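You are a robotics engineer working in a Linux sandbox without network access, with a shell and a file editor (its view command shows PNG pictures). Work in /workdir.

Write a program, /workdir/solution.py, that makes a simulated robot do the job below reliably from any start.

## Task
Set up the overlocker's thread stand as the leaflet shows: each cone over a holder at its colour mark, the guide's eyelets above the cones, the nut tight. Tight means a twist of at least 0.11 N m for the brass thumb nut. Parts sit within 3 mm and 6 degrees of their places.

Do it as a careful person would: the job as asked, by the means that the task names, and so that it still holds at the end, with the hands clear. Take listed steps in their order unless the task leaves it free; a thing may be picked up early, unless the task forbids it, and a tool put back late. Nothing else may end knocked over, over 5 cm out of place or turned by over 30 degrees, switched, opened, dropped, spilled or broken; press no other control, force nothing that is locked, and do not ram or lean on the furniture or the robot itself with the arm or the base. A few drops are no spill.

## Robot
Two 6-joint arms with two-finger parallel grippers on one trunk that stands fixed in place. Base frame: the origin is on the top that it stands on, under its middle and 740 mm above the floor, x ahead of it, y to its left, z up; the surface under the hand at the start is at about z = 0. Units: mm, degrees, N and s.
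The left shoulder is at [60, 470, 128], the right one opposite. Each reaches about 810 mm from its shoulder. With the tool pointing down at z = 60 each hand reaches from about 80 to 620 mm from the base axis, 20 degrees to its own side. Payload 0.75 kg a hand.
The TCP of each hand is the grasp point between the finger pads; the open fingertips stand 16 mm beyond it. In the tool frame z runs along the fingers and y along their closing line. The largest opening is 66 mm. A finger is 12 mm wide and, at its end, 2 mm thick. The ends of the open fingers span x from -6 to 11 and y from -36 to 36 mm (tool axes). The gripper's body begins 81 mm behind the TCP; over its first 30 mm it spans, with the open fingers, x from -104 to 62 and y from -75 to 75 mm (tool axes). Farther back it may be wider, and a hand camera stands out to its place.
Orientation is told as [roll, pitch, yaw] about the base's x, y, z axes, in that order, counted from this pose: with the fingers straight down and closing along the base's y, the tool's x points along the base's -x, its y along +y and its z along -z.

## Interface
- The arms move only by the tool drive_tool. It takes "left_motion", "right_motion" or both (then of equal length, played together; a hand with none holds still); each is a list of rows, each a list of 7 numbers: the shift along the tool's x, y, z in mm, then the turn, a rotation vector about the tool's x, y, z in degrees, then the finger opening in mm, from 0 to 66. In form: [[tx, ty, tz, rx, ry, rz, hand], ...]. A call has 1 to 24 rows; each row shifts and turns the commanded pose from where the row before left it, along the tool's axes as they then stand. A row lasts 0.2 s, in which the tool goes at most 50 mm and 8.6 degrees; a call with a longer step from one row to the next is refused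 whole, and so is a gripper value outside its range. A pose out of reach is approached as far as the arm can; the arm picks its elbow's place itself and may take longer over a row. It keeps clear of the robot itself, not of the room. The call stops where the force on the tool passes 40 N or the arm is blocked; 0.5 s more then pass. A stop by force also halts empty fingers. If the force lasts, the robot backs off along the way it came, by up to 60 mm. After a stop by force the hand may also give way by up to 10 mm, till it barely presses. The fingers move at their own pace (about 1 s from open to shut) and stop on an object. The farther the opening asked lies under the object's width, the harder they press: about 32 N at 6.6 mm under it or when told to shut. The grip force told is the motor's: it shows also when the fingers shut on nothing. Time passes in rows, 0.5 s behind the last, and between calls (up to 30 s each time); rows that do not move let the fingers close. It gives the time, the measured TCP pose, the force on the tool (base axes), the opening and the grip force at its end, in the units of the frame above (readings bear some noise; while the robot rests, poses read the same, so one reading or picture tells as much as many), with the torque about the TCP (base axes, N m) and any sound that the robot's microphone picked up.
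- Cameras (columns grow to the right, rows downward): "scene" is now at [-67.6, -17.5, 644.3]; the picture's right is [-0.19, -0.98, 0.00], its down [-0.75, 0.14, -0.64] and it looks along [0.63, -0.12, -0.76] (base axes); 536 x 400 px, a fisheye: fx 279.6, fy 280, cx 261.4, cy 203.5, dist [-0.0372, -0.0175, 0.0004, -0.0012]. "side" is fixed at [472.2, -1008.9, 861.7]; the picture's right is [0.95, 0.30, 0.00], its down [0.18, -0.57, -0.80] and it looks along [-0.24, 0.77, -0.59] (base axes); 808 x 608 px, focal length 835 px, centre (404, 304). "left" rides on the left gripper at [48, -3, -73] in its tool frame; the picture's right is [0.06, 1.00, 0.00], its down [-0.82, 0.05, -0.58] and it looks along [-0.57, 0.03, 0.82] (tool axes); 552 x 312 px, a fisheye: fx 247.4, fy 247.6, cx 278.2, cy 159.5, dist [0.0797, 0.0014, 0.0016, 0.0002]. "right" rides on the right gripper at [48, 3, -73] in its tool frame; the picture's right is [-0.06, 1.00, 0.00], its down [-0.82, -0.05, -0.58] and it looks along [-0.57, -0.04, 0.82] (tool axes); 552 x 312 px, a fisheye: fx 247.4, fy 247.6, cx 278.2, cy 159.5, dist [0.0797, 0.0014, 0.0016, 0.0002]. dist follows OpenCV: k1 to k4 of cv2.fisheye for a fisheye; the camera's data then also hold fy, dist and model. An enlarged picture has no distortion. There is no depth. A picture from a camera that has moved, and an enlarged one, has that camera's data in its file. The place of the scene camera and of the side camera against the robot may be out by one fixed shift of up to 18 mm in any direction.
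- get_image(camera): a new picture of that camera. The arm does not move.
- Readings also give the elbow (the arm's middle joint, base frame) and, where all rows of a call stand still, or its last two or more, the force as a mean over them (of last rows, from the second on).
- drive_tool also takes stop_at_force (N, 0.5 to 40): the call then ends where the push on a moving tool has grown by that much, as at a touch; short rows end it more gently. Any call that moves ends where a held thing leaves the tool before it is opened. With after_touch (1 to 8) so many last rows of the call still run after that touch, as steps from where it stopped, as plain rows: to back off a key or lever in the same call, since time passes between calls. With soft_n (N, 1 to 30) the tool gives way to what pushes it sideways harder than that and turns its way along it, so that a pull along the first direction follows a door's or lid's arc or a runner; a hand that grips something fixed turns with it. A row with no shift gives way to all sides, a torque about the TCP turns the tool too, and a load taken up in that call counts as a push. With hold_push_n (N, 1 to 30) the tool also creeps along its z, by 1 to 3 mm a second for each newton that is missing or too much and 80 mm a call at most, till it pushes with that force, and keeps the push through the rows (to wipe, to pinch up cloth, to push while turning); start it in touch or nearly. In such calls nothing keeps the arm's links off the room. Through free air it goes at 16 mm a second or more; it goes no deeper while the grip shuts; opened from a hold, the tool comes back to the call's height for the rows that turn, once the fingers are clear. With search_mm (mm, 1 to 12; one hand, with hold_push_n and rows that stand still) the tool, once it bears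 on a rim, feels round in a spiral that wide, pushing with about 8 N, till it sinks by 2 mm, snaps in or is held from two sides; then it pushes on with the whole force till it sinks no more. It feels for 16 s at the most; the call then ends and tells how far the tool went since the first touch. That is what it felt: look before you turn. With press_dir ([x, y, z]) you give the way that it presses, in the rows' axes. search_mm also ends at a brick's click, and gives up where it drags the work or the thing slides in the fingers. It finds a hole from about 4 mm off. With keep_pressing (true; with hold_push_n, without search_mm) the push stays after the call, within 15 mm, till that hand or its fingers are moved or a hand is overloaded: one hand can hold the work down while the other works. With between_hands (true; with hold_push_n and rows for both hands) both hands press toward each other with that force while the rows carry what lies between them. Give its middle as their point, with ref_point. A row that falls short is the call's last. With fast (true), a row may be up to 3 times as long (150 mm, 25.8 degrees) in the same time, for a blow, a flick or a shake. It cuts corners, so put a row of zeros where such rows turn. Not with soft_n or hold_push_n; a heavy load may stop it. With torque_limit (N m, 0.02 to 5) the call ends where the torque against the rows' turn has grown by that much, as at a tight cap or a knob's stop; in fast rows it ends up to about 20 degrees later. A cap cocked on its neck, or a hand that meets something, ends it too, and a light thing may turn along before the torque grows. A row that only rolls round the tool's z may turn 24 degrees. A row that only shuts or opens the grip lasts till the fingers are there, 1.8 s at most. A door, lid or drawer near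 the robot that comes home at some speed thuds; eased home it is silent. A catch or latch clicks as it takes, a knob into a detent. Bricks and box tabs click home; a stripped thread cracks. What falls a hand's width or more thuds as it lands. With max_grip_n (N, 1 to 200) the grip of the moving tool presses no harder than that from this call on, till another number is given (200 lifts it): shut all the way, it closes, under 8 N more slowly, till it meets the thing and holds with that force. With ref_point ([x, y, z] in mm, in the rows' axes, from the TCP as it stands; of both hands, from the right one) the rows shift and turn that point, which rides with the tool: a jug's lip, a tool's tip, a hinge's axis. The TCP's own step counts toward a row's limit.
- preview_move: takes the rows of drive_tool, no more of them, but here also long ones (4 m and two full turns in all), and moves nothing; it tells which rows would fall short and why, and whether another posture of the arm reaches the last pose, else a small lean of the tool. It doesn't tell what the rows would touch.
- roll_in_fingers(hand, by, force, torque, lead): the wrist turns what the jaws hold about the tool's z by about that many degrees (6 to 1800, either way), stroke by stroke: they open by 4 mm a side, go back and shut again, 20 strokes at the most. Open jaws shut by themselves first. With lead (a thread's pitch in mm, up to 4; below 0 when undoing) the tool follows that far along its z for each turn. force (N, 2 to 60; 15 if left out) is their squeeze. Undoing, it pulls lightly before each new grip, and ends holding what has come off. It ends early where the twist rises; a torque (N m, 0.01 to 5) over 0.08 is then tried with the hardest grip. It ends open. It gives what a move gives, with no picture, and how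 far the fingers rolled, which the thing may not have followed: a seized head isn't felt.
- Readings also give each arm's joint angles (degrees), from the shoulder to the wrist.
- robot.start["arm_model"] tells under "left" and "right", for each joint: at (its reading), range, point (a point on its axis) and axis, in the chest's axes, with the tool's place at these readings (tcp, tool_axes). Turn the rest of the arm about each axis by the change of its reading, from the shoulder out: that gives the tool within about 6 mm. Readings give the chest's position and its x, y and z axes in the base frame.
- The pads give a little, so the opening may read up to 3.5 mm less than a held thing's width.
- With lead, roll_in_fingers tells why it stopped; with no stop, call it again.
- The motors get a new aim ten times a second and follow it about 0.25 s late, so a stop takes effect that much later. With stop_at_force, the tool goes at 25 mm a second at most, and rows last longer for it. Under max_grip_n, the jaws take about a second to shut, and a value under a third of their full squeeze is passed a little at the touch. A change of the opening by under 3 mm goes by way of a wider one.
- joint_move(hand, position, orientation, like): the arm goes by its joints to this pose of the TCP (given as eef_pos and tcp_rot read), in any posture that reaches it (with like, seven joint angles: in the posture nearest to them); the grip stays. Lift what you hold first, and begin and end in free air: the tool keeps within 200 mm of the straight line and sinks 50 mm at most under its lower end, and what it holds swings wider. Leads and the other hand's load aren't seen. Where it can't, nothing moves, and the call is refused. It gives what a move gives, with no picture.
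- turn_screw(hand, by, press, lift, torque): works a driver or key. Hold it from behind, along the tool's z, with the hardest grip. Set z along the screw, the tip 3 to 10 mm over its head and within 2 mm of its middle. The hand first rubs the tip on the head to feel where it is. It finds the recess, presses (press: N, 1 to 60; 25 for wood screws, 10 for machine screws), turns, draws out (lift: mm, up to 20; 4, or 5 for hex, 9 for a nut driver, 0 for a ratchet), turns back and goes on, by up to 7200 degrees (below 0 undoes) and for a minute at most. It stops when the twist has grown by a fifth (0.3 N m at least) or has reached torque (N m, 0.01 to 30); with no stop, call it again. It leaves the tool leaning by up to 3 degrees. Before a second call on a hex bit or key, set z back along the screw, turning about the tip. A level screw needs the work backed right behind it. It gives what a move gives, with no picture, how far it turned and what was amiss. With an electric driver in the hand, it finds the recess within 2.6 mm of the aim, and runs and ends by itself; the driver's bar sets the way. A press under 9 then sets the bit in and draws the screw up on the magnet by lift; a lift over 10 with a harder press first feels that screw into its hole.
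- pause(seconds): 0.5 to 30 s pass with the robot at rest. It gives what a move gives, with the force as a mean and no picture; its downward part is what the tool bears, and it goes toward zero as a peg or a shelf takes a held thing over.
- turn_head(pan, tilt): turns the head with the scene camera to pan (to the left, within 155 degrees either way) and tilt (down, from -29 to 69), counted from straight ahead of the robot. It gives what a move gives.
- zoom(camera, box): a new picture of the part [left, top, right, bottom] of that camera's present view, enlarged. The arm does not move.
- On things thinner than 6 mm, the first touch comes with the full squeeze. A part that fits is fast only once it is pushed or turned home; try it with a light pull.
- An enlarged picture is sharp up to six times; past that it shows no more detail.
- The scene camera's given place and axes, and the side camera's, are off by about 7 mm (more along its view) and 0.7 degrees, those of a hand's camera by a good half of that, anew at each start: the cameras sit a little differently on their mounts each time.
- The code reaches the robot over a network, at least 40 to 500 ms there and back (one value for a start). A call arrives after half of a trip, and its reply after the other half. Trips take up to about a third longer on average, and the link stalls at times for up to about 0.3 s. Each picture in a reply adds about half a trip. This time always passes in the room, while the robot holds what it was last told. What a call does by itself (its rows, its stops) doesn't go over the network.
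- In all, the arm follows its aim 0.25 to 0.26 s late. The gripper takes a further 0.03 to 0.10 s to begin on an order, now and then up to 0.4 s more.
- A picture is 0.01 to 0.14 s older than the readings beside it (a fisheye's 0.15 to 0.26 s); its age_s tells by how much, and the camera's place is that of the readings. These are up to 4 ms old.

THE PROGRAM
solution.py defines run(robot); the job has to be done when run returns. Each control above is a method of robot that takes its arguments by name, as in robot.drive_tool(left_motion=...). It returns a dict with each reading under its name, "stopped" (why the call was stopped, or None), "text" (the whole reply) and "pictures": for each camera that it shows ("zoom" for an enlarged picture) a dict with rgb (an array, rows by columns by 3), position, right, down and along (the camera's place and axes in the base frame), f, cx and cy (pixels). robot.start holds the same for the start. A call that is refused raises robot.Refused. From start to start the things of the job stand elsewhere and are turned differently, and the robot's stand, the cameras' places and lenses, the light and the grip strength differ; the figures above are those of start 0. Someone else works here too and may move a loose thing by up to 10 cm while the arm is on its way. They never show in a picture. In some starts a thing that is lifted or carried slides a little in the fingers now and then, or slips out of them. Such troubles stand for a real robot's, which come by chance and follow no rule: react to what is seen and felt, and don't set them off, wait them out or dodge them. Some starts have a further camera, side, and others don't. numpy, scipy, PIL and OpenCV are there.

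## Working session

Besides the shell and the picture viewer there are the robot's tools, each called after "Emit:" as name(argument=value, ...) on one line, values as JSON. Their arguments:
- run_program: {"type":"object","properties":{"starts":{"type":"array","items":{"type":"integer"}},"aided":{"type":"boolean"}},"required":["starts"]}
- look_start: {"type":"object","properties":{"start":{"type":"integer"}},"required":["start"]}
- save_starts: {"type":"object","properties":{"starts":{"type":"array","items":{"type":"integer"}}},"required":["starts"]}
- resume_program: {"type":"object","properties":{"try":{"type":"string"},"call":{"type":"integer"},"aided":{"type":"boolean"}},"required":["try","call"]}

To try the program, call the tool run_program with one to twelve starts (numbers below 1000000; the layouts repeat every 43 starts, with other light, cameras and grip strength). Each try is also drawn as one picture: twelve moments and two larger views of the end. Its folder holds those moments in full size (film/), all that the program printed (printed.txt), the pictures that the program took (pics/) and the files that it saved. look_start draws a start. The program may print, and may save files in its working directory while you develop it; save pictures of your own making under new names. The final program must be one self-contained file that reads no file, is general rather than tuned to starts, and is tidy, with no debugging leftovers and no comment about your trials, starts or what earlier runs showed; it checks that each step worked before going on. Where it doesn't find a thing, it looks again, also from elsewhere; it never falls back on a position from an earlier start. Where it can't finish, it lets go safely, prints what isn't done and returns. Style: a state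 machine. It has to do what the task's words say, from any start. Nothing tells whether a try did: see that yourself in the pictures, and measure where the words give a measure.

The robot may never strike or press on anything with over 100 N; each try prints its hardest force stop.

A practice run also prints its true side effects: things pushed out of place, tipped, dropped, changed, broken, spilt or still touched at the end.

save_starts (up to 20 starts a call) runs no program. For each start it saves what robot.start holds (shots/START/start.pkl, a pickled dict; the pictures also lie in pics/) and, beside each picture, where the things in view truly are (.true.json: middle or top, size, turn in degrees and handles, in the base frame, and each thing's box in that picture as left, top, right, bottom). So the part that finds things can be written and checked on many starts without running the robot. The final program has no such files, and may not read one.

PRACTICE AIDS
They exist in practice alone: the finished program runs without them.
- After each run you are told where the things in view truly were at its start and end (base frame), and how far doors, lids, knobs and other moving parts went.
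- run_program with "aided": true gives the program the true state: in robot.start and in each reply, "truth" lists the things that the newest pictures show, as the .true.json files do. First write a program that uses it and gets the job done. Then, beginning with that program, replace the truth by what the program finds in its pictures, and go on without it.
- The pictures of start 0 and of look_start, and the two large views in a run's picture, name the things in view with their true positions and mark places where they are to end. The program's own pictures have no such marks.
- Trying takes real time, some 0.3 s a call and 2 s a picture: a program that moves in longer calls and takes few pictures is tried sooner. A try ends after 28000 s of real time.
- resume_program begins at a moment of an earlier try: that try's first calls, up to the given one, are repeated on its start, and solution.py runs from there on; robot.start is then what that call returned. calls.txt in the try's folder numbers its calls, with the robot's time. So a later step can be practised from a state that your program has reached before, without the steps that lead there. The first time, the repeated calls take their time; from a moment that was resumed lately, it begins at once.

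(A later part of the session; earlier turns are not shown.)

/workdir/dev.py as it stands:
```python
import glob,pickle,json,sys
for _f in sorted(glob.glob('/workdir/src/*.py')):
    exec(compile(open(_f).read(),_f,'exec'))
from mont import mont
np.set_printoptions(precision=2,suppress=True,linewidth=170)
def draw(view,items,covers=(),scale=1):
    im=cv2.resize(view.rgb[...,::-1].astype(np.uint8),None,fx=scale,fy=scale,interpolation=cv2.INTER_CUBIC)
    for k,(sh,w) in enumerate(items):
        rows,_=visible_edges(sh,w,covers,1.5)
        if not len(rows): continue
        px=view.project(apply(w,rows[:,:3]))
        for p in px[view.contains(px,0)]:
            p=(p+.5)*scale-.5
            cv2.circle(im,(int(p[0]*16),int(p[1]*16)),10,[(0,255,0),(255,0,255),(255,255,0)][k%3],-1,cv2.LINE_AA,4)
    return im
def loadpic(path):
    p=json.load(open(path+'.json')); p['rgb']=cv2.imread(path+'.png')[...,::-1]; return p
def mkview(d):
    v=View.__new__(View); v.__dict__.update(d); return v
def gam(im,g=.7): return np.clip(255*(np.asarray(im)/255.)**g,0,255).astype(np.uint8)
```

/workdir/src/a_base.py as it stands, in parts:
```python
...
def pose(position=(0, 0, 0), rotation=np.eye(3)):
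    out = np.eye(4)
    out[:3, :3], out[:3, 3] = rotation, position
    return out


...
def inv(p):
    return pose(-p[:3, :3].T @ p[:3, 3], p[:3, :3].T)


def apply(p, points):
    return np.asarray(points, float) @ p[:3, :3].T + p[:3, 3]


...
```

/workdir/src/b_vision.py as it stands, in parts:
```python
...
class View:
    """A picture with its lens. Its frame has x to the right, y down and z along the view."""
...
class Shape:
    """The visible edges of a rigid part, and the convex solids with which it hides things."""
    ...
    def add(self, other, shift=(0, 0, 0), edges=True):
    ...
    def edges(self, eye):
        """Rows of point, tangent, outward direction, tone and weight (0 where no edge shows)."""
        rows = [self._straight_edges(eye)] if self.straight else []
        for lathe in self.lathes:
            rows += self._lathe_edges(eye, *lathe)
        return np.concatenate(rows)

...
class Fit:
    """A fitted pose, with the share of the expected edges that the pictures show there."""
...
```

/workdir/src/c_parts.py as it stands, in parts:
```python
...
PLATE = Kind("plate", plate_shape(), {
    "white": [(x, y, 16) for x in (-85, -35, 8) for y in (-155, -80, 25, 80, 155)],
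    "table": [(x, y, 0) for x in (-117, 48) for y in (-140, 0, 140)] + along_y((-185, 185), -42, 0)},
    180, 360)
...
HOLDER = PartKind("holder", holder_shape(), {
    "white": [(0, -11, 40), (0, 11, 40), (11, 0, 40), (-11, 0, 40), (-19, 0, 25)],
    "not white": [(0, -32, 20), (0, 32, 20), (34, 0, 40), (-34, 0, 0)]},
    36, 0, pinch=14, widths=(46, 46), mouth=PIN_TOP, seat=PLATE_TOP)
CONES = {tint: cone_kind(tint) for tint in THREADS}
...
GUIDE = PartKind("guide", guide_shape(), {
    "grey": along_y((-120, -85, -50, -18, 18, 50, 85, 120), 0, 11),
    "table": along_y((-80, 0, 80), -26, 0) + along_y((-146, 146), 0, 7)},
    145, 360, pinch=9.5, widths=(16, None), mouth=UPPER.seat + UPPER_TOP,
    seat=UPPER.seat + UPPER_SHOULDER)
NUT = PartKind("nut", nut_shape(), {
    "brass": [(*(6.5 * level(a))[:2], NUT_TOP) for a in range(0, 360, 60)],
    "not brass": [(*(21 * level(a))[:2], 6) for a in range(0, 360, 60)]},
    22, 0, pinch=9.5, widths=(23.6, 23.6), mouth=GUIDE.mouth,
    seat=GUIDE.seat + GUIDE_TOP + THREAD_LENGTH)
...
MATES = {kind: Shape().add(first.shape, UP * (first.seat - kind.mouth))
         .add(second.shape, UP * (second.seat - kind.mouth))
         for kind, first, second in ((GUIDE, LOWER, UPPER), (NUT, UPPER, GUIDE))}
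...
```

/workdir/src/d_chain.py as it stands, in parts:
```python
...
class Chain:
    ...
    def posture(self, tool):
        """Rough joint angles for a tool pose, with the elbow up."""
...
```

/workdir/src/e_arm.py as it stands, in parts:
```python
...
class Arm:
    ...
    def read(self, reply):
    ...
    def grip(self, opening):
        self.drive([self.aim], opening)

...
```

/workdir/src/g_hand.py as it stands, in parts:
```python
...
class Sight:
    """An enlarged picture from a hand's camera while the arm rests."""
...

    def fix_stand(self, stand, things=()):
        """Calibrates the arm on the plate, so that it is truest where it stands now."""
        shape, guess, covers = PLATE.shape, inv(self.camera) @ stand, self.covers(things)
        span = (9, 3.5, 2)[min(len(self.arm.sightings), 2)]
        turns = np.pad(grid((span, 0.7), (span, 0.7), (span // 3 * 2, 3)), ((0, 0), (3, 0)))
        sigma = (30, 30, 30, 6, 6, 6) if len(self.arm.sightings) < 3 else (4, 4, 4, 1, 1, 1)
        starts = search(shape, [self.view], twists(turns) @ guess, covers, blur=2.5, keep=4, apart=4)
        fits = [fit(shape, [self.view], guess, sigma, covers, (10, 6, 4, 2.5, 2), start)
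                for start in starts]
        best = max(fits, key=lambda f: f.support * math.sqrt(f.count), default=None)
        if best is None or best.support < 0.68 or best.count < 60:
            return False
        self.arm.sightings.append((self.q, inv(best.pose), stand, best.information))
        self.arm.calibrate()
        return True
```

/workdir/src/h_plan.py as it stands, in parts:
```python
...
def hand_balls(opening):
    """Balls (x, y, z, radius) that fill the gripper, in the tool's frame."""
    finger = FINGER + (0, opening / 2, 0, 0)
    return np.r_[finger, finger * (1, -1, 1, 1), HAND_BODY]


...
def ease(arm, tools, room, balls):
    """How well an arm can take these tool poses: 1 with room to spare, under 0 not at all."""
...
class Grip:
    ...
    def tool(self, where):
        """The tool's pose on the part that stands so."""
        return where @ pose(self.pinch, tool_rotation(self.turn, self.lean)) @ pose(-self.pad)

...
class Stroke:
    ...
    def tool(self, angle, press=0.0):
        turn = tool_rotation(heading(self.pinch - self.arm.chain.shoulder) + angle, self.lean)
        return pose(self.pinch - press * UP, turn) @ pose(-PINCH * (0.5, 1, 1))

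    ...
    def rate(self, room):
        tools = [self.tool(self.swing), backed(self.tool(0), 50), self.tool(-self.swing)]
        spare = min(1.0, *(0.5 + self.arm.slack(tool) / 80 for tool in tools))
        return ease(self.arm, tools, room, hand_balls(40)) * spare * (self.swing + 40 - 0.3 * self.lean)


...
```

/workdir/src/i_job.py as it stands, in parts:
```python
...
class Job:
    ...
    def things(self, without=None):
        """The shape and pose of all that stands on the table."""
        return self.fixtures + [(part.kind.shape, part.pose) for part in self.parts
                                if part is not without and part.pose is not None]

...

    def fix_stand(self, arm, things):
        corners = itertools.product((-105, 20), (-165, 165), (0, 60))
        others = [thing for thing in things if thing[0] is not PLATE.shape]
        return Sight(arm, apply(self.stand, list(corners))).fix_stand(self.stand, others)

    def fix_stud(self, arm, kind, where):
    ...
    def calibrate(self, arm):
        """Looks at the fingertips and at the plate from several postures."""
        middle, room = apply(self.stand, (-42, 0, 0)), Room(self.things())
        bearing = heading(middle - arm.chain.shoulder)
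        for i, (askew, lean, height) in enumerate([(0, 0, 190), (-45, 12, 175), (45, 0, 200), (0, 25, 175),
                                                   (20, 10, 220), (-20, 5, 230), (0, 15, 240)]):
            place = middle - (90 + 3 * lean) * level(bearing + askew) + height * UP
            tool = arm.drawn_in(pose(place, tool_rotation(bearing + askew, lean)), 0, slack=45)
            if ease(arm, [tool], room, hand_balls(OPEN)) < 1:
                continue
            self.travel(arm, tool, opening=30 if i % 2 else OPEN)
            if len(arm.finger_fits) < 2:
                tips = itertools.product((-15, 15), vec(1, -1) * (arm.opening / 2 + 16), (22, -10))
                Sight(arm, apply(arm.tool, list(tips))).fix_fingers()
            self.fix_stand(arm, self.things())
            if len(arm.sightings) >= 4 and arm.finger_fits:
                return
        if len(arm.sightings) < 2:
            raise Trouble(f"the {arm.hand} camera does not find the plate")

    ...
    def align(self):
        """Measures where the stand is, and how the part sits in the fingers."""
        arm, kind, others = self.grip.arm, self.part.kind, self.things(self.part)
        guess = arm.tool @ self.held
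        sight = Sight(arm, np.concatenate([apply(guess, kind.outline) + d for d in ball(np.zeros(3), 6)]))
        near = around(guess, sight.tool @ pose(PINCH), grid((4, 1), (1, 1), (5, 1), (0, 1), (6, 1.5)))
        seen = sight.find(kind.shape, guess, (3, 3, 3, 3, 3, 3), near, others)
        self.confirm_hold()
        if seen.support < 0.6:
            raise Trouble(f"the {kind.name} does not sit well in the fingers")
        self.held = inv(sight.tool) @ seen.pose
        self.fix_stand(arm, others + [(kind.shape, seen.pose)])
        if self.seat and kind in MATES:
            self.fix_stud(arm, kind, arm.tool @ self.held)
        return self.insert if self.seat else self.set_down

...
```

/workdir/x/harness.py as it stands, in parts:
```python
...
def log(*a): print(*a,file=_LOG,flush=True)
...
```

```bash
cd /workdir && sed -n '341,392p;453,492p' runs/025_start13/log.txt | cut -c1-140; grep -n -B22 'TROUBLE' runs/025_start3/log.txt | cut -c1-140 | head -30
```

```text
#438 t652 r712 fetch upper mast left lean 50 turn -90 from [443. 108.   4.] to [ 357. -156.  106.] 
   move#439 l 3 [444. 174. 114.] err [-0.9  0.7  0.1] slack 196 g 66.0
   find#441 sUPPER 0.88 n187 [ 1.85  0.57  0.12  0.    0.05 -0.05]
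   move#442 l 2 [446. 114.  71.] err [-0.4  0.9 -1.8] slack 181 g 34.1
   creep True calls 1 [0.5  0.5  6.03] -> [ 0.19 -0.61  2.17]
   lower 2.2 [446.  113.3  64.2] F [-6.9  4.2  3.6] g 34.1
   move#446 l 1 [446. 113.  96.] err [-1.6  0.6 -2.1] slack 176 g 10.9
#446 t668 r726 carry
   move#447 l 3 [ 357. -151.  200.] err [-0.   1.4  5.1] slack 30 g 10.8
#447 t674 r733 align
   find#449 sUPPER 0.96 n188 [-0.12 -0.52  0.2   0.37  0.08  0.52]
   stand False [0. 0. 0. 0. 0. 0.]
#451 t677 r739 insert
   move#452 l 1 [ 357. -150.  200.] err [0.4 0.6 1.4] slack 31 g 10.8
   move#453 l 1 [ 356. -150.  193.] err [-0.7 -0.5 -2.8] slack 36 g 10.8
   creep True calls 8 [-0.65 -0.17  4.15] -> [-0.19  0.07  0.31]
   lower 8.3 [  1.91  -3.88 126.44  -0.87   0.1    1.3 ] F [  8.4 -11.8  10.5] g 10.8
   stir 2.5 [  0.76  -2.45 125.85  -0.77   0.28   1.25] F [-3.2  4.8  3.7]
   stir 4 [  0.54  -0.64 126.11  -0.45   0.35   0.99] F [ 1.1 -0.1  5. ]
   lower -4.0 [  0.23  -0.62 126.91  -0.45   0.29   0.98] F [ 5.4 -9.6 -5.8] g 10.8
   creep True calls 3 [-1.48 -0.61  0.91] -> [0.3  0.03 2.1 ]
   lower 10.1 [  2.44  -1.01 125.92  -0.56   0.68   1.53] F [-15.2  22.5  -1. ] g 10.8
   stir 2.5 [  4.83  -2.28 126.16  -0.98   0.43   1.82] F [ 10.1 -13.   12.5]
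   stir 4 [  3.16  -1.25 126.33  -0.66   0.56   1.58] F [ 5.9 -7.3 10.8]
   lower -4.0 [  2.55   0.67 129.72  -0.66   0.55   1.7 ] F [ 18.1 -27.3   2.4] g 10.8
   creep True calls 4 [ 1.69 -0.82  3.72] -> [ 0.13 -0.02  3.14]
   lower 11.1 [  0.12   1.64 125.93  -0.28   1.31   1.87] F [-12.5  18.4   0.8] g 10.8
   stir 2.5 [ -1.3   -0.06 125.93  -0.38   1.42   1.81] F [-14.1  19.   -1.1]
   stir 4 [ -0.84   0.66 125.91  -0.38   1.5    1.53] F [-5.4  9.8  2. ]
   lower -4.0 [ -0.68   0.72 128.29  -0.27   1.42   1.76] F [ 5.1 -6.8 -3.8] g 10.8
   creep False calls 12 [ 0.16 -0.76  2.29] -> [-0.86  0.64  3.44]
   lower 11.4 [ -1.28   0.98 126.19  -0.71   3.14   2.63] F [-2.2  3.2  7.3] g 10.8
   stir 2.5 [  0.32   1.08 125.71  -0.83   3.3    2.88] F [-9.3 13.3  1.8]
   stir 4 [ -1.11   1.37 126.05  -0.41   3.45   2.59] F [-13.5  20.9  -0.7]
   lower -4.0 [ -0.81   1.36 126.84  -0.42   3.5    2.72] F [ 18.2 -27.7   3.2] g 10.8
   creep True calls 8 [0.9  1.35 0.84] -> [0.38 0.2  0.53]
   lower 8.5 [ -1.35  -0.19 126.26  -1.21   4.02   2.91] F [-10.3  14.1   1.6] g 10.8
   stir 2.5 [ -1.18   0.32 115.1   -0.26   4.48   3.08] F [ 6.2 -8.3  5.4]
   move#507 l 1 [ 356. -150.  168.] err [-0.   0.  -1.5] slack 42 g 10.8
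   lower 8.5 [  0.07  -0.97 105.93  -0.13   0.36   0.55] F [-6.  12.7  4.1] g 10.8
#508 t756 r827 release
   move#511 l 1 [ 356. -136.  179.] err [-0.1 -0.1 -1.1] slack 50 g 26.8
   move#512 l 1 [356. -91. 216.] err [-0.9 -0.2 -0.6] slack 71 g 65.8
#512 t762 r832 check
   find#514 sUPPER 0.93 n231 [ 1.01 -3.22  0.41  0.08  0.   -1.2 ]
TROUBLE the upper mast is 3 mm off its seat
#514 t763 r834 recover
   move#517 l 1 [355. -75. 227.] err [-0.7 -1.  -0. ] slack 76 g 65.8
   move#518 l 1 [354. -53. 247.] err [-0.7 -1.7 -0.8] slack 83 g 65.8
#518 t769 r838 survey
   move#519 l 3 [295. 520. 250.] err [0.  0.9 2.7] slack 209 g 65.8
#521 t775 r844 choose
#603 t890 r977 fetch nut right lean 0 turn 48 from [ 173. -123.    2.] to [ 357. -156.  195.] 
   move#605 r 3 [ 173. -124.   76.] err [-1.4  2.1  1. ] slack 208 g 66.0
   find#607 sNUT 0.80 n144 [-0.45  0.41  0.28 -0.    0.2  -0.04]
   move#608 r 2 [ 173. -121.   29.] err [ 2.1  2.6 -0.3] slack 224 g 46.0
   creep True calls 2 [2.85 4.91 7.66] -> [0.36 0.52 2.17]
   lower 2.2 [ 173.  -123.3   21.6] F [-0.5 -0.5  4.9] g 46.0
   move#613 r 1 [ 173. -123.   53.] err [ 0.8  0.1 -1.3] slack 215 g 21.8
#613 t908 r995 carry
   move#614 r 3 [ 357. -156.  238.] err [-1.4 -1.7  0.9] slack 72 g 21.8
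#614 t914 r1004 align
   find#616 sNUT 0.85 n101 [ 0.09 -0.31 -0.98 -2.85  1.51 -0.  ]
   stand True [-0.52 -0.23  0.27  0.02  0.06 -0.  ]
   find#620 matenut 0.89 n179 [ 0.57 -0.24  0.3   0.07  0.4  -0.24]
#620 t919 r1014 insert
   move#621 r 1 [ 356. -157.  239.] err [ 0.1  0.2 -3.5] slack 79 g 21.8
   move#622 r 1 [ 355. -158.  232.] err [ 0.2  0.2 -1.6] slack 86 g 21.8
   creep True calls 1 [-0.77 -0.79  5.41] -> [-0.59 -0.5   2.11]
   lower 10.1 [  1.74   0.26 196.76  -0.68   0.34   0.33] F [-11.8 -13.7  -9. ] g 21.8
   lower 3.8 [  1.02   1.44 195.17  -0.7    0.62   0.33] F [-2.8 -3.5  1.3] g 21.8
#625 t927 r1024 release
   move#628 r 1 [ 357. -156.  235.] err [ 0.9  0.4 -0.2] slack 77 g 37.8
   move#629 r 1 [ 358. -157.  270.] err [ 1.3 -1.4  1.6] slack 57 g 65.8
#629 t933 r1030 check
   find#631 sNUT 0.82 n143 [-0.38  0.17 -0.03 -0.26 -0.08  0.  ]
#631 t934 r1032 survey
   move#632 r 3 [ 295. -520.  250.] err [-0.3 -0.7  0.6] slack 205 g 65.8
#634 t939 r1038 choose
#634 t939 r1038 tighten
TROUBLE the left arm has no free way to [ 358. -157.  262.]
#634 t939 r1041 recover
#636 t944 r1044 survey
#638 t945 r1046 choose
#638 t945 r1046 tighten
TROUBLE the left arm has no free way to [ 358. -157.  262.]
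#638 t945 r1050 recover
#640 t950 r1053 survey
#642 t951 r1055 choose
#642 t951 r1055 tighten
TROUBLE the left arm has no free way to [ 358. -157.  262.]
#642 t951 r1060 recover
204-   move#273 r 2 [   7. -235.  103.] err [-1.1  0.6  1.7] slack 309 g 65.8
205-   creep True calls 3 [-1.26  1.78 10.17] -> [-0.84  0.73  1.47]
206-   lower 1.5 [   5.8 -235.1   94. ] F [ 2.5 -2.6  3.3] g 65.8
207-   move#279 r 1 [   6. -235.  126.] err [-0.2  0.5  0.1] slack 290 g 44.5
208-#279 t452 r477 carry
209-   move#280 r 3 [141.  -7. 183.] err [ 0.7 -1.5  1.5] slack 66 g 44.5
210-#280 t457 r483 align
211-   find#282 scteal 0.96 n286 [-1.29  0.07 -0.57  0.02  0.2   1.7 ]
212-   stand True [-1.82  0.16  2.11 -0.03 -0.07  0.11]
213-#284 t460 r490 insert
214-   move#285 r 1 [141.  -8. 184.] err [-0.5  0.1 -0.1] slack 67 g 44.5
215-   move#286 r 1 [141.  -9. 177.] err [-0.2  2.2 -2.6] slack 72 g 44.5
216-   creep True calls 6 [-0.07  2.07  4.53] -> [-0.44  0.12  0.96]
217-   lower 9.0 [ 1.82 -0.66 68.4  -0.18 -1.29  0.01] F [ -1.9 -11.1  -1.5] g 44.5
218-   move#294 r 1 [141.  -8. 116.] err [ 1.7 -0.7  1.1] slack 98 g 44.5
219-   creep True calls 7 [2.04 0.53 7.21] -> [-0.49 -0.25  0.07]
220-   lower 1.1 [ 0.04 -0.42 15.59  0.16 -0.02  0.08] F [2.2 8.8 2.8] g 44.5
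221-#302 t484 r517 release
222-   move#305 r 1 [140.  -8. 130.] err [0.2 0.8 1.3] slack 90 g 60.5
223-   move#306 r 1 [140.  -7. 167.] err [0.2 1.9 0.4] slack 73 g 66.0
224-#306 t490 r522 check
225-   find#308 scteal 1.00 n288 [-1.67  0.47 -2.53 -0.13  0.22 -1.1 ]
226:TROUBLE the teal cone is 3 mm off its seat
```

```bash
cd /workdir && for s in 0 2 3; do echo == $s; awk '/ tighten$/{p=1} p' runs/025_start$s/log.txt | grep -v 'wind.*False\|move' | cut -c1-130;  grep -c 'wind.*False' runs/025_start$s/log.txt; done; grep -h 'creep' runs/025_start*/log.txt | awk '{print $2,$4}' | sort | uniq -c | sort -k3 -n; grep -h 'stir' runs/025_start*/log.txt | wc -l
```

```text
== 0
#551 t891 r953 tighten
   find#554 matenut 0.92 n273 [-0.63 -0.01  1.05  0.52  0.06  0.45]
#622 t1092 r1219 straighten
   stand False [0. 0. 0. 0. 0. 0.]
   find#634 sGUIDE 0.83 n458 [ 0.21 -0.26 -0.06 -0.11 -0.26 -0.52]
#634 t1108 r1238 choose
#634 t1108 r1238 tighten
   find#637 matenut 0.88 n274 [ 0.39 -0.54 -0.38  0.91  0.37  0.26]
   !! 653 drive_tool stopped in row 14 (left hand): the torque grew by the amount asked; the commanded pose is now the measured on
   wind#653 True [ 0.2 -1.   2.1] 22.0
   !! 658 drive_tool stopped in row 7 (left hand): the torque grew by the amount asked; the commanded pose is now the measured one
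   wind#658 True [-5.7  1.8  0.8] 22.0
#663 t1180 r1332 straighten
   stand False [0. 0. 0. 0. 0. 0.]
   find#675 sGUIDE 0.82 n456 [-0.12  0.31  0.73 -0.19 -0.21 -0.15]
#675 t1198 r1351 check_nut
   find#677 sNUT 0.81 n129 [-0.1   0.11 -0.89 -0.08  0.08  0.  ]
#677 t1199 r1353 choose
#677 t1199 r1353 finish
19
== 2
#562 t853 r903 tighten
   find#565 matenut 0.89 n219 [-0.4  -0.27 -0.52 -0.11 -0.04 -0.03]
#633 t1050 r1163 straighten
   stand False [0. 0. 0. 0. 0. 0.]
   find#645 sGUIDE 0.81 n448 [-0.41  0.75  0.18  0.02 -0.18  0.34]
#645 t1066 r1181 choose
#645 t1066 r1181 tighten
   find#648 matenut 0.96 n229 [-1.16  1.02 -0.28 -0.15 -0.56  0.31]
   !! 664 drive_tool stopped in row 15 (right hand): the torque grew by the amount asked; the commanded pose is now the measured o
   wind#664 True [ 0.5 -0.6  1.1] 22.0
   !! 669 drive_tool stopped in row 8 (right hand): the torque grew by the amount asked; the commanded pose is now the measured on
   wind#669 True [-3.1  2.9  0.9] 22.0
#674 t1137 r1271 straighten
   stand False [0. 0. 0. 0. 0. 0.]
   find#686 sGUIDE 0.76 n429 [ 0.82 -0.99  0.47  0.08 -0.14  0.33]
#686 t1153 r1288 check_nut
   find#688 sNUT 0.77 n129 [ 0.08 -0.07 -0.14  0.05 -0.05 -0.  ]
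#688 t1155 r1290 choose
#688 t1155 r1290 finish
19
== 3
#597 t939 r1016 tighten
   find#600 matenut 0.90 n133 [-0.39 -0.41  0.18 -0.41 -0.11 -0.01]
#668 t1130 r1247 straighten
   stand False [0. 0. 0. 0. 0. 0.]
   find#681 sGUIDE 0.86 n478 [ 0.39 -0.76  0.41 -0.01 -0.32 -0.36]
#681 t1154 r1271 choose
#681 t1154 r1271 tighten
   find#685 matenut 0.90 n122 [ 1.17  0.78 -0.35 -0.34  0.23 -0.38]
   !! 701 drive_tool stopped in row 15 (right hand): the torque grew by the amount asked; the commanded pose is now the measured o
   wind#701 True [1.1 0.9 3.1] 22.0
   !! 706 drive_tool stopped in row 13 (right hand): the torque grew by the amount asked; the commanded pose is now the measured o
   wind#706 True [-0.6  1.7 -2.4] 22.0
#711 t1231 r1364 straighten
   stand False [0. 0. 0. 0. 0. 0.]
   find#724 sGUIDE 0.82 n479 [ 0.34 -0.18  0.05  0.02 -0.32 -0.69]
#724 t1255 r1386 check_nut
   find#726 sNUT 0.83 n140 [-0.02 -0.02 -0.6  -0.    0.14  0.  ]
#726 t1257 r1389 choose
#726 t1257 r1389 finish
19
      2 True 0
     18 True 1
     40 True 2
     23 True 3
     13 True 4
      5 True 5
      9 True 6
      5 True 7
      5 True 8
      4 True 9
      1 True 10
      1 True 11
      5 False 12
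10
```

```bash
cd /workdir && cat > al.py <<'E'
import sys,re,glob
for d in sys.argv[1:]:
    L=open(d+'/log.txt').read().split('\n'); out=[]
    for i,l in enumerate(L):
        if l.endswith(' align'):
            m=re.match(r'\s+find#(\d+) (\S+) (\S+) n\d+ \[(.*)\]',L[i+1])
            if m:
                v=[float(x) for x in m[4].split()]; t=sum(x*x for x in v[:3])**.5; r=(v[3]**2+v[4]**2)**.5
                st=[x for x in L[i+1:i+4] if 'stand' in x]
                out.append(f"{m[2][1:4]}:{t:.1f}/{r:.1f}{'' if st and 'True' in st[0] else '*'}")
    print(d[5:],' '.join(out))
E
python3 al.py runs/016_start1 runs/016_start5 runs/025_start*
```

```text
016_start1 HOL:0.5/0.4 HOL:1.1/0.2 HOL:0.2/0.2 HOL:0.7/0.1 cye:1.0/0.2* cte:1.0/0.4* cbl:0.6/0.3* cre:1.0/0.2 LOW:7.8/6.4 UPP:7.2/8.5 GUI:0.6/0.3* GUI:0.2/0.2* NUT:3.5/2.6*
016_start5 HOL:0.9/0.9 HOL:0.5/0.3 HOL:0.4/0.2* HOL:0.7/0.3 cye:2.4/1.4* cte:0.6/0.3 cbl:0.6/0.4* cre:0.4/0.4 LOW:0.9/0.7* UPP:1.8/0.9 UPP:0.9/0.4 UPP:0.7/0.1 UPP:0.3/0.2 UPP:0.4/0.2
025_start0 HOL:0.8/0.1 HOL:0.3/0.1 HOL:0.2/0.1 HOL:0.3/0.1 NUT:0.2/0.6 cye:0.7/0.3* cte:0.4/0.3* cbl:0.5/0.2* cre:0.3/0.2 LOW:1.3/1.0* UPP:3.2/0.5 GUI:0.2/0.2* NUT:0.6/0.9*
025_start13 HOL:0.1/0.3 HOL:0.5/0.2 HOL:0.2/0.1 HOL:0.3/0.2 NUT:0.3/0.2 cye:0.4/0.3* cte:0.4/0.5* cbl:0.5/0.4* cre:1.4/0.6 LOW:2.8/0.5 LOW:1.1/0.7* UPP:0.6/0.4* UPP:2.1/0.5 GUI:0.9/1.1 NUT:1.0/3.2
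025_start2 HOL:0.8/0.5 HOL:2.2/0.1 HOL:1.0/0.4* HOL:0.1/0.2 NUT:0.5/0.6 cye:0.3/0.2* cte:0.6/0.4* cbl:0.6/0.4 cre:0.6/0.5 LOW:0.6/0.4 LOW:1.2/0.2 UPP:1.4/3.4* GUI:0.2/0.3* NUT:0.1/0.7*
025_start3 HOL:0.4/0.3 HOL:0.4/0.1 HOL:0.1/0.1 HOL:0.2/0.1 NUT:0.3/0.2* cye:2.0/0.5* cte:1.4/0.2 cte:0.5/0.2 cbl:0.3/0.2* cre:0.6/0.4 LOW:1.1/0.5* UPP:3.3/0.8 GUI:0.4/0.5* NUT:0.4/0.1*
```

```bash
cd /workdir && grep -A16 'fetch lower\|fetch upper' runs/016_start1/log.txt | cut -c1-140; echo; awk '/fetch upper/{p=1} p' runs/016_start5/log.txt | grep -v 'stir\|lower -4\|creep' | head -60 | cut -c1-130
```

```text
#339 t613 r676 fetch lower mast left lean 10 turn -90 from [435. 332.   4.] to [353.  -2.  16.] 
   move#340 l 3 [435. 342. 153.] err [-3.3 -6.4  1.6] slack 151 g 65.7
   find#342 sLOWER 0.92 n238 [ 3.14  1.51 -0.61 -0.27 -0.11  0.28]
   move#343 l 2 [439. 332.  97.] err [ 0.2 -7.1  1.3] slack 171 g 33.9
   creep True calls 2 [ 1.09 -7.62  9.48] -> [-0.11  0.72  3.31]
   lower 3.3 [438.  333.5  88.9] F [-4.7  1.1  2.2] g 33.9
   move#348 l 1 [437. 334. 120.] err [-0.3  8.9 -2.9] slack 160 g 11.1
#348 t633 r690 carry
   move#350 l 3 [354.  -2. 136.] err [ 7.5  4.2 -1.3] slack 38 g 11.1
#350 t640 r698 align
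   find#352 sLOWER 0.93 n239 [ 0.01 -7.83  0.15 -6.41  0.    0.54]
   stand True [-1.25  0.8  -0.4   0.02 -0.01 -0.04]
#354 t644 r705 insert
   move#355 l 1 [354.  -4. 130.] err [ 9.3  6.2 -4.4] slack 24 g 11.1
   creep True calls 3 [12.6   8.37  2.79] -> [ 0.33 -0.34  2.39]
   lower 9.4 [ 0.02  0.1  30.96  2.34 -1.93  1.51] F [-14.9  22.9  -7.5] g 11.1
   move#360 l 1 [354.  -4. 103.] err [ 1.4 -0.6  0.8] slack 30 g 11.1
--
#370 t674 r736 fetch upper mast left lean 20 turn -90 from [435. 262.   4.] to [353.  -2. 106.] 
   move#371 l 3 [435. 290. 139.] err [-2.1 -9.9  6.9] slack 155 g 66.0
   find#373 sUPPER 0.91 n195 [ 1.37  0.06 -1.98 -0.23 -0.17  0.61]
   move#374 l 2 [438. 262.  71.] err [-0.3 -6.8  4.6] slack 174 g 33.9
   creep True calls 3 [ 0.94 -7.65 12.86] -> [-0.2   0.28  2.92]
   lower 2.9 [435.5 263.7  63.6] F [1.9 0.6 5. ] g 33.9
   move#380 l 1 [435. 264.  95.] err [-0.8 11.5 -7.6] slack 168 g 11.1
#380 t695 r753 carry
   move#381 l 3 [353.  -0. 201.] err [ 6.2  0.7 -3.8] slack 42 g 10.8
#381 t702 r762 align
   find#383 sUPPER 0.81 n175 [ 0.24 -7.19  0.72 -8.46 -0.41 -0.55]
   stand True [ 0.17  0.07 -0.05  0.01 -0.05 -0.01]
#385 t706 r770 insert
   move#386 l 1 [353.  -1. 194.] err [10.   7.4 -6.5] slack 23 g 10.8
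   creep True calls 10 [11.58 10.62  0.65] -> [ 0.08 -0.25  1.5 ]
   lower 8.5 [  0.54  -0.05 117.86   2.86  -1.68   2.75] F [-8.  11.4 -2.5] g 10.8
   move#398 l 1 [354.  -2. 169.] err [-4.  -3.8  5.7] slack 30 g 10.8

#370 t663 r749 fetch upper mast left lean 10 turn 0 from [437. 320.   4.] to [354.  55. 106.] 
   move#371 l 3 [425. 320. 142.] err [-0.2 -0.3 -0.3] slack 186 g 66.0
   find#373 sUPPER 0.87 n211 [ 0.68  1.54 -0.29 -0.02  0.39  0.41]
   move#374 l 2 [440. 321.  72.] err [-0.8 -0.7 -0.3] slack 207 g 40.1
   lower 1.3 [438.5 321.5  62.7] F [-1.5  1.   2.6] g 40.1
   move#379 l 1 [438. 322.  95.] err [ 1.9 -0.2  1. ] slack 193 g 16.8
#379 t680 r762 carry
   move#380 l 3 [355.  55. 199.] err [-1.4 -0.7 -1.2] slack 45 g 16.8
#380 t687 r771 align
   find#382 sUPPER 0.80 n182 [ 1.3  -0.3  -1.23 -0.48  0.8  -1.84]
   stand True [-0.34 -0.27 -0.25  0.   -0.04 -0.02]
#384 t691 r778 insert
   move#385 l 1 [352.  56. 193.] err [-0.7 -0.1  0.3] slack 52 g 16.8
   lower 9.3 [  0.8   -2.16 125.28  -0.59  -0.21   0.15] F [-10.   17.   -1.1] g 16.8
   move#404 l 1 [353.  55. 200.] err [ 0.  -1.2 -1.9] slack 45 g 16.8
#404 t730 r820 align
   find#406 sUPPER 0.83 n168 [ 0.52  0.27 -0.63  0.33  0.23 -2.62]
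   stand True [-0.18 -0.09  0.09 -0.01 -0.03  0.  ]
#408 t734 r827 insert
   move#409 l 1 [352.  56. 194.] err [ 0.5 -1.7 -0.4] slack 50 g 16.8
   lower 10.1 [  0.34   1.01 124.27   0.36  -0.04   0.1 ] F [-9.2 14.4 -0.7] g 16.8
   move#424 l 1 [352.  55. 201.] err [ 0.4 -0.   2.5] slack 43 g 16.8
#424 t768 r865 align
   find#426 sUPPER 0.83 n171 [-0.12 -0.14  0.63 -0.06  0.09  0.92]
   stand True [ 0.13  0.03 -0.01 -0.    0.03  0.01]
#428 t772 r872 insert
   move#429 l 1 [352.  56. 194.] err [-0.5 -0.7  1. ] slack 51 g 16.8
   lower 8.7 [  0.5   -1.37 124.55  -0.28  -0.15   0.3 ] F [-11.4  17.6  -3.8] g 16.8
   move#445 l 1 [352.  55. 201.] err [ 0.1 -0.2 -2.8] slack 47 g 16.8
#445 t806 r909 align
   find#447 sUPPER 0.81 n167 [ 0.15  0.14  0.15  0.21 -0.04 -0.77]
   stand True [-0.16 -0.02 -0.   -0.   -0.02  0.  ]
#449 t810 r916 insert
   move#450 l 1 [352.  56. 194.] err [ 0.2 -0.6  0.7] slack 52 g 16.8
   lower 9.0 [  0.19   0.64 124.23   0.17   0.12   0.13] F [-12.1  18.3  -3.2] g 16.8
   move#468 l 1 [352.  55. 201.] err [-0.1  0.4 -0.2] slack 46 g 16.8
#468 t847 r952 align
   find#470 sUPPER 0.84 n173 [ 0.02 -0.24  0.27 -0.07 -0.15  0.54]
   stand True [ 0.06  0.07  0.01 -0.01  0.01  0.  ]
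#472 t851 r958 insert
   move#473 l 1 [352.  56. 194.] err [ 1.4 -0.5  1.4] slack 52 g 16.8
   lower 7.2 [ -0.04   0.34 120.62   0.69   0.25   0.08] F [-1.3  2.   2.3] g 16.8
   move#480 l 1 [352.  55. 169.] err [ 0.7 -0.6  1.7] slack 60 g 16.8
   lower 11.7 [  1.53  -0.78 104.62   0.06  -0.23   0.02] F [-1.7  2.5  7.2] g 16.8
#481 t866 r971 release
   move#484 l 1 [350.  54. 185.] err [ 0.2 -0.3  2.4] slack 53 g 31.7
   move#485 l 1 [339.  53. 246.] err [0.1 0.3 1.8] slack 29 g 65.8
#485 t873 r975 check
   find#487 sUPPER 0.88 n224 [ 1.31 -0.42 -0.9   0.07 -0.11  4.1 ]
#487 t875 r978 survey
   move#488 l 3 [295. 520. 250.] err [-0.9  1.4  4. ] slack 204 g 65.8
#490 t882 r983 choose
#490 t882 r983 fetch guide left lean 20 turn -90 from [490.  17.   0.] to [354.  55. 176.] 
   move#492 l 3 [489.  36.  72.] err [-0.9  0.3 -2.9] slack 31 g 65.8
   find#494 sGUIDE 0.41 n215 [-7.89  8.77 -1.58  0.81 -0.09 -0.61]
TROUBLE the guide is not where it was
#494 t891 r990 recover
```

```bash
cd /workdir && ls runs/025_start13/pics | head -12; ls runs/025_start13/pics | tail -3; sed -n 1,12p runs/025_start13/calls.txt; cat runs/025_start13/pics/010_zoom.json | head -c 700; ls runs/025_start13/ck | sort -n | tr '\n' ' '; du -sh runs/025_start13/*
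```

```text
000_left.json
000_left.png
000_right.json
000_right.png
000_scene.json
000_scene.png
000_side.json
000_side.png
008_scene.json
008_scene.png
009_zoom.json
009_zoom.png
779_scene.png
783_scene.json
783_scene.png
1 0.8 s joint_move
2 5.1 s drive_tool
3 5.9 s joint_move
4 9.3 s drive_tool
5 10.4 s turn_head
6 10.5 s get_image
7 10.9 s zoom
8 11.7 s zoom
9 12.9 s zoom
10 14.4 s turn_head
11 14.5 s get_image
12 14.7 s zoom
{"position": [-74.5, 0.0, 634.6], "right": [0.0003, -1.0, 0.0], "down": [-0.8298, -0.0002, -0.5581], "along": [0.5581, 0.0001, -0.8298], "f": 753.6, "cx": 94.7, "cy": 604.8, "age_s": 0.228}62.pkl 73.pkl 98.pkl 109.pkl 133.pkl 143.pkl 174.pkl 183.pkl 204.pkl 216.pkl 232.pkl 244.pkl 279.pkl 289.pkl 314.pkl 324.pkl 347.pkl 356.pkl 379.pkl 389.pkl 406.pkl 417.pkl 438.pkl 447.pkl 514.pkl 521.pkl 535.pkl 562.pkl 571.pkl 603.pkl 614.pkl 634.pkl 638.pkl 642.pkl 646.pkl 650.pkl 654.pkl 658.pkl 662.pkl 666.pkl 670.pkl 674.pkl 678.pkl 682.pkl 686.pkl 690.pkl 694.pkl 698.pkl 702.pkl 706.pkl 710.pkl 714.pkl 718.pkl 722.pkl 729.pkl 733.pkl 16K	runs/025_start13/calls.txt
1.8M	runs/025_start13/ck
2.8M	runs/025_start13/film
1.2M	runs/025_start13/film.png
36K	runs/025_start13/log.txt
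53M	runs/025_start13/pics
4.0K	runs/025_start13/printed.txt
96K	runs/025_start13/solution.py
42M	runs/025_start13/views.pkl
```

```bash
cd /workdir && python3 - <<'E'
def sub(p,a,b):
    s=open(p).read(); assert s.count(a)>=1,(p,a); open(p,'w').write(s.replace(a,b,1))
g='src/g_hand.py'
sub(g,'''    def fix_stand(self, stand, things=()):
        """Calibrates the arm on the plate, so that it is truest where it stands now."""
        shape, guess, covers = PLATE.shape, inv(self.camera) @ stand, self.covers(things)
''','''    def fix_stand(self, shape, stand, things):
        """Calibrates the arm on the stand, so that it is truest in its present posture."""
        guess, covers = inv(self.camera) @ stand, self.covers(things)
''')
j='src/i_job.py'
sub(j,'''    def fix_stand(self, arm, things):
        corners = itertools.product((-105, 20), (-165, 165), (0, 60))
        others = [thing for thing in things if thing[0] is not PLATE.shape]
        return Sight(arm, apply(self.stand, list(corners))).fix_stand(self.stand, others)
''','''    def landmark(self):
        """The plate and the parts that stand firmly on it as one shape, and all other things."""
        shape, others = Shape().add(PLATE.shape), [t for t in self.fixtures if t[0] is not PLATE.shape]
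        for part in self.parts:
            if part.seat and part.kind not in (GUIDE, NUT):
                shape.add(part.kind.shape, (inv(self.stand) @ part.pose)[:3, 3])
            elif part.pose is not None:
                loaded = part is self.part and self.held is not None
                others.append((part.kind.shape, self.grip.arm.tool @ self.held if loaded else part.pose))
        return shape, others

    def fix_stand(self, arm):
        shape, others = self.landmark()
        outline = apply(self.stand, shape.edges(apply(inv(self.stand), arm.tool[:3, 3]))[:, :3])
        return Sight(arm, outline).fix_stand(shape, self.stand, others)
''')
s=open(j).read()
s=s.replace("self.fix_stand(arm, self.things())","self.fix_stand(arm)").replace("self.fix_stand(arm, others + [(kind.shape, seen.pose)])","self.fix_stand(arm)")
open(j,'w').write(s)
sub('src/h_plan.py',"return ease(self.arm, tools, room, hand_balls(40)) * spare * (","return max(0, ease(self.arm, tools, room, hand_balls(40))) * spare * (")
E
cat > rp.py <<'E'
# offline replay helpers
from dev import *
import types,os,re
_m=types.ModuleType('sol'); sys.modules['sol']=_m
for _n,_c in list(globals().items()):
    if isinstance(_c,type): setattr(_m,_n,_c)
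_FIX={n:v for n,v in globals().items() if isinstance(v,(Kind,Shape))}; _FIX.update({'c'+k:v for k,v in CONES.items()}); _FIX.update({'s'+n:v.shape for n,v in _FIX.items() if isinstance(v,Kind)})
_FIX.update({'mate'+k.name:v for k,v in MATES.items()})
def load(run,n,robot=None):
    class U(pickle.Unpickler):
        def persistent_load(s,k): return robot if k=='robot' else _FIX[k]
    return U(open(f'/workdir/runs/{run}/ck/{n}.pkl','rb')).load()
def cks(run): return sorted(int(f[:-4]) for f in os.listdir(f'/workdir/runs/{run}/ck'))
def pictures(run,what='zoom'):
    calls=[int(l.split()[0]) for l in open(f'/workdir/runs/{run}/calls.txt') if l.split()[-1]==('zoom' if what=='zoom' else 'get_image')]
    files=sorted(glob.glob(f'/workdir/runs/{run}/pics/*_{what}.png'),key=lambda f:int(os.path.basename(f).split('_')[0]))
    files=[f for f in files if not os.path.basename(f).startswith('000')]
    return dict(zip(calls[::-1],[f[:-4] for f in files][::-1]))
def sight(arm,path):
    s=Sight.__new__(Sight); s.arm=arm; s.view=View(loadpic(path)); s.q=arm.q; s.opening=arm.opening; return s
E
cat > t33.py <<'E'
from rp import *
import time
for run in sys.argv[1:]:
    P=pictures(run); log=open(f'runs/{run}/log.txt').read()
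    H={}
    for m in re.finditer(r'HEAD (.*?) \d\.\d\d n\d+ \[(.*?)\]',log): H.setdefault(m[1],[]).append([float(x) for x in m[2].split()])
    for n in cks(run):
        job,st=load(run,n)
        if st!='align' or not job.seat or job.part.kind is HOLDER: continue
        for p in job.parts:
            if p.seat: p.pose=p.seat.pose@pose((*(H[p.kind.name][-1][:2] if p.kind is not HOLDER and p.kind.name in H else (0,0)),0))
        arm=job.grip.arm; s=sight(arm,P[n+3]); out=''
        shape,others=job.landmark(); foot=job.held[:3,3]; state=(arm.offsets,arm.mount,arm.foot); b=apply(arm.tool,foot)
        for sh,ot in((PLATE.shape,others+[(p.kind.shape,p.pose) for p in job.parts if p.seat and p.kind not in(GUIDE,NUT)]),(shape,others)):
            F=[]; f0=fit
            def spy(*a,**k): r=f0(*a,**k); F.append(r); return r
            import dev; dev.fit=spy; t=time.time(); ok=s.fix_stand(sh,job.stand,ot); dev.fit=f0
            best=max(F,key=lambda f:f.support*math.sqrt(f.count),default=Fit(0,0,0,0,0))
            out+=f' | {best.support:.2f} n{best.count:4d} {(apply(arm.tool,foot)-b).round(1)} {time.time()-t:.1f}s'
            if ok: arm.sightings.pop()
            arm.offsets,arm.mount,arm.foot=state
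        print(run[4:],n,job.part.kind.name[:6],arm.hand[0],job.grip.lean,out,flush=True)
E
(python3 t33.py 025_start13 025_start0 > v/a.txt &  python3 t33.py 025_start2 025_start3 > v/b.txt; wait); cat v/a.txt v/b.txt
```

```text
start13 244 yellow r 0  | 0.67 n 121 [0. 0. 0.] 0.6s | 0.81 n 246 [-1.  -0.1 -0.2] 0.9s
start13 289 teal c r 0  | 0.63 n 151 [0. 0. 0.] 0.5s | 0.76 n 288 [-0.4  0.4 -0.1] 1.1s
start13 324 black  r 0  | 0.59 n 116 [0. 0. 0.] 0.5s | 0.76 n 265 [-0.1  0.3 -0.2] 1.2s
start13 356 red co r 0  | 0.69 n 148 [ 1.  -0.1 -0.1] 0.5s | 0.79 n 222 [-0.4 -0.  -0.2] 1.3s
start13 417 lower  r 0  | 1.00 n  38 [0. 0. 0.] 0.5s | 0.92 n 325 [-0.3 -0.8  0.2] 1.6s
start13 447 upper  l 50  | 0.00 n   0 [0. 0. 0.] 0.1s | 0.96 n 282 [-0.6  0.4 -0.6] 2.7s
start13 535 upper  r 0  | 0.97 n  79 [-1.9 -1.3  0.1] 0.7s | 0.88 n 673 [-1.6 -2.1  0.4] 3.5s
start13 571 guide r 0  | 1.00 n  62 [ 0.3  0.  -0.2] 0.6s | 0.91 n 460 [ 0.5  0.2 -0.1] 3.7s
start13 614 nut r 0  | 0.98 n 103 [ 0.2 -0.4 -0.4] 0.8s | 0.88 n 906 [ 0.6 -0.5 -0.6] 2.9s
start0 245 yellow r 30  | 0.00 n   0 [0. 0. 0.] 0.2s | 0.00 n   0 [0. 0. 0.] 0.2s
start0 285 teal c r 10  | 0.65 n 132 [0. 0. 0.] 0.5s | 0.74 n 235 [0.3 0.1 0. ] 1.3s
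start0 333 black  r 0  | 0.60 n  95 [0. 0. 0.] 0.5s | 0.84 n 294 [ 0.  -0.8  0.3] 1.2s
start0 370 red co r 0  | 0.70 n 147 [ 1.  -1.  -0.3] 0.5s | 0.79 n 207 [ 0.  -0.5 -0.3] 1.6s
start0 412 lower  l 10  | 0.91 n  30 [0. 0. 0.] 0.6s | 0.95 n 223 [0.2 0.1 0.3] 1.7s
start0 444 upper  l 20  | 0.99 n  71 [-0.4  0.1 -0.7] 0.6s | 0.86 n 691 [ 0.3  0.3 -0.3] 3.4s
start0 477 guide r 20  | 1.00 n  19 [0. 0. 0.] 0.4s | 0.91 n 301 [ 0.8 -1.   1.4] 3.1s
start0 525 nut l 16  | 0.97 n  35 [0. 0. 0.] 0.6s | 0.84 n 680 [0.5 0.3 0.6] 3.7s
start2 252 yellow r 10  | 0.57 n  39 [0. 0. 0.] 0.5s | 0.71 n  89 [ 1.6 -0.3 -0.7] 1.2s
start2 295 teal c r 0  | 0.61 n 123 [0. 0. 0.] 0.6s | 0.75 n 241 [ 0.2 -0.6  0. ] 1.5s
start2 328 black  r 0  | 0.75 n 123 [-0.2 -0.3 -0.5] 0.6s | 0.81 n 243 [ 0.1 -0.  -0.4] 1.2s
start2 361 red co r 0  | 0.70 n 143 [ 1.  -0.5 -0.5] 0.6s | 0.78 n 200 [-0.5 -0.4 -0.2] 1.4s
start2 422 lower  r 0  | 0.97 n  72 [-0.7 -0.2  0.1] 0.6s | 0.82 n 281 [ 0.3 -0.4  0.8] 1.7s
start2 456 upper  l 40  | 0.00 n   0 [0. 0. 0.] 0.1s | 0.99 n 416 [-0.7  0.3  0.2] 2.8s
start2 487 guide r 0  | 1.00 n  22 [0. 0. 0.] 0.6s | 0.91 n 371 [ 1.6 -0.2  0.9] 2.8s
start2 534 nut r 0  | 0.95 n  41 [0. 0. 0.] 0.4s | 0.83 n 667 [ 1.6 -1.4 -0.1] 4.1s
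start3 240 yellow r 10  | 0.68 n  35 [0. 0. 0.] 0.5s | 0.66 n  48 [0. 0. 0.] 1.1s
start3 280 teal c r 0  | 0.77 n  95 [ 1.8  0.5 -1.7] 0.9s | 0.69 n 115 [ 1.8  0.3 -1.8] 1.3s
start3 325 teal c l 0  | 0.68 n  88 [0. 0. 0.] 0.4s | 0.75 n 183 [ 0.3 -0.  -0.4] 1.0s
start3 375 black  r 0  | 0.71 n  61 [ 0.5  0.1 -0.1] 0.6s | 0.84 n 185 [ 0.2 -0.1  0.8] 1.1s
start3 410 red co r 0  | 0.85 n 158 [ 1.2 -0.6 -0.4] 0.5s | 0.91 n 464 [ 1.1 -0.5 -0. ] 1.7s
start3 452 lower  l 10  | 0.98 n  31 [0. 0. 0.] 0.5s | 0.95 n 224 [0.4 0.2 0.4] 2.2s
start3 493 upper  l 10  | 0.98 n  75 [-0.5  0.6 -0.3] 0.6s | 0.86 n 712 [-0.1  0.5 -0. ] 3.2s
start3 526 guide r 0  | 1.00 n  54 [0. 0. 0.] 0.5s | 0.92 n 450 [-0.4  0.9  1.6] 3.4s
start3 572 nut r 8  | 1.00 n  44 [0. 0. 0.] 0.5s | 0.81 n 512 [ 0.5 -0.2  0.2] 3.2s
```

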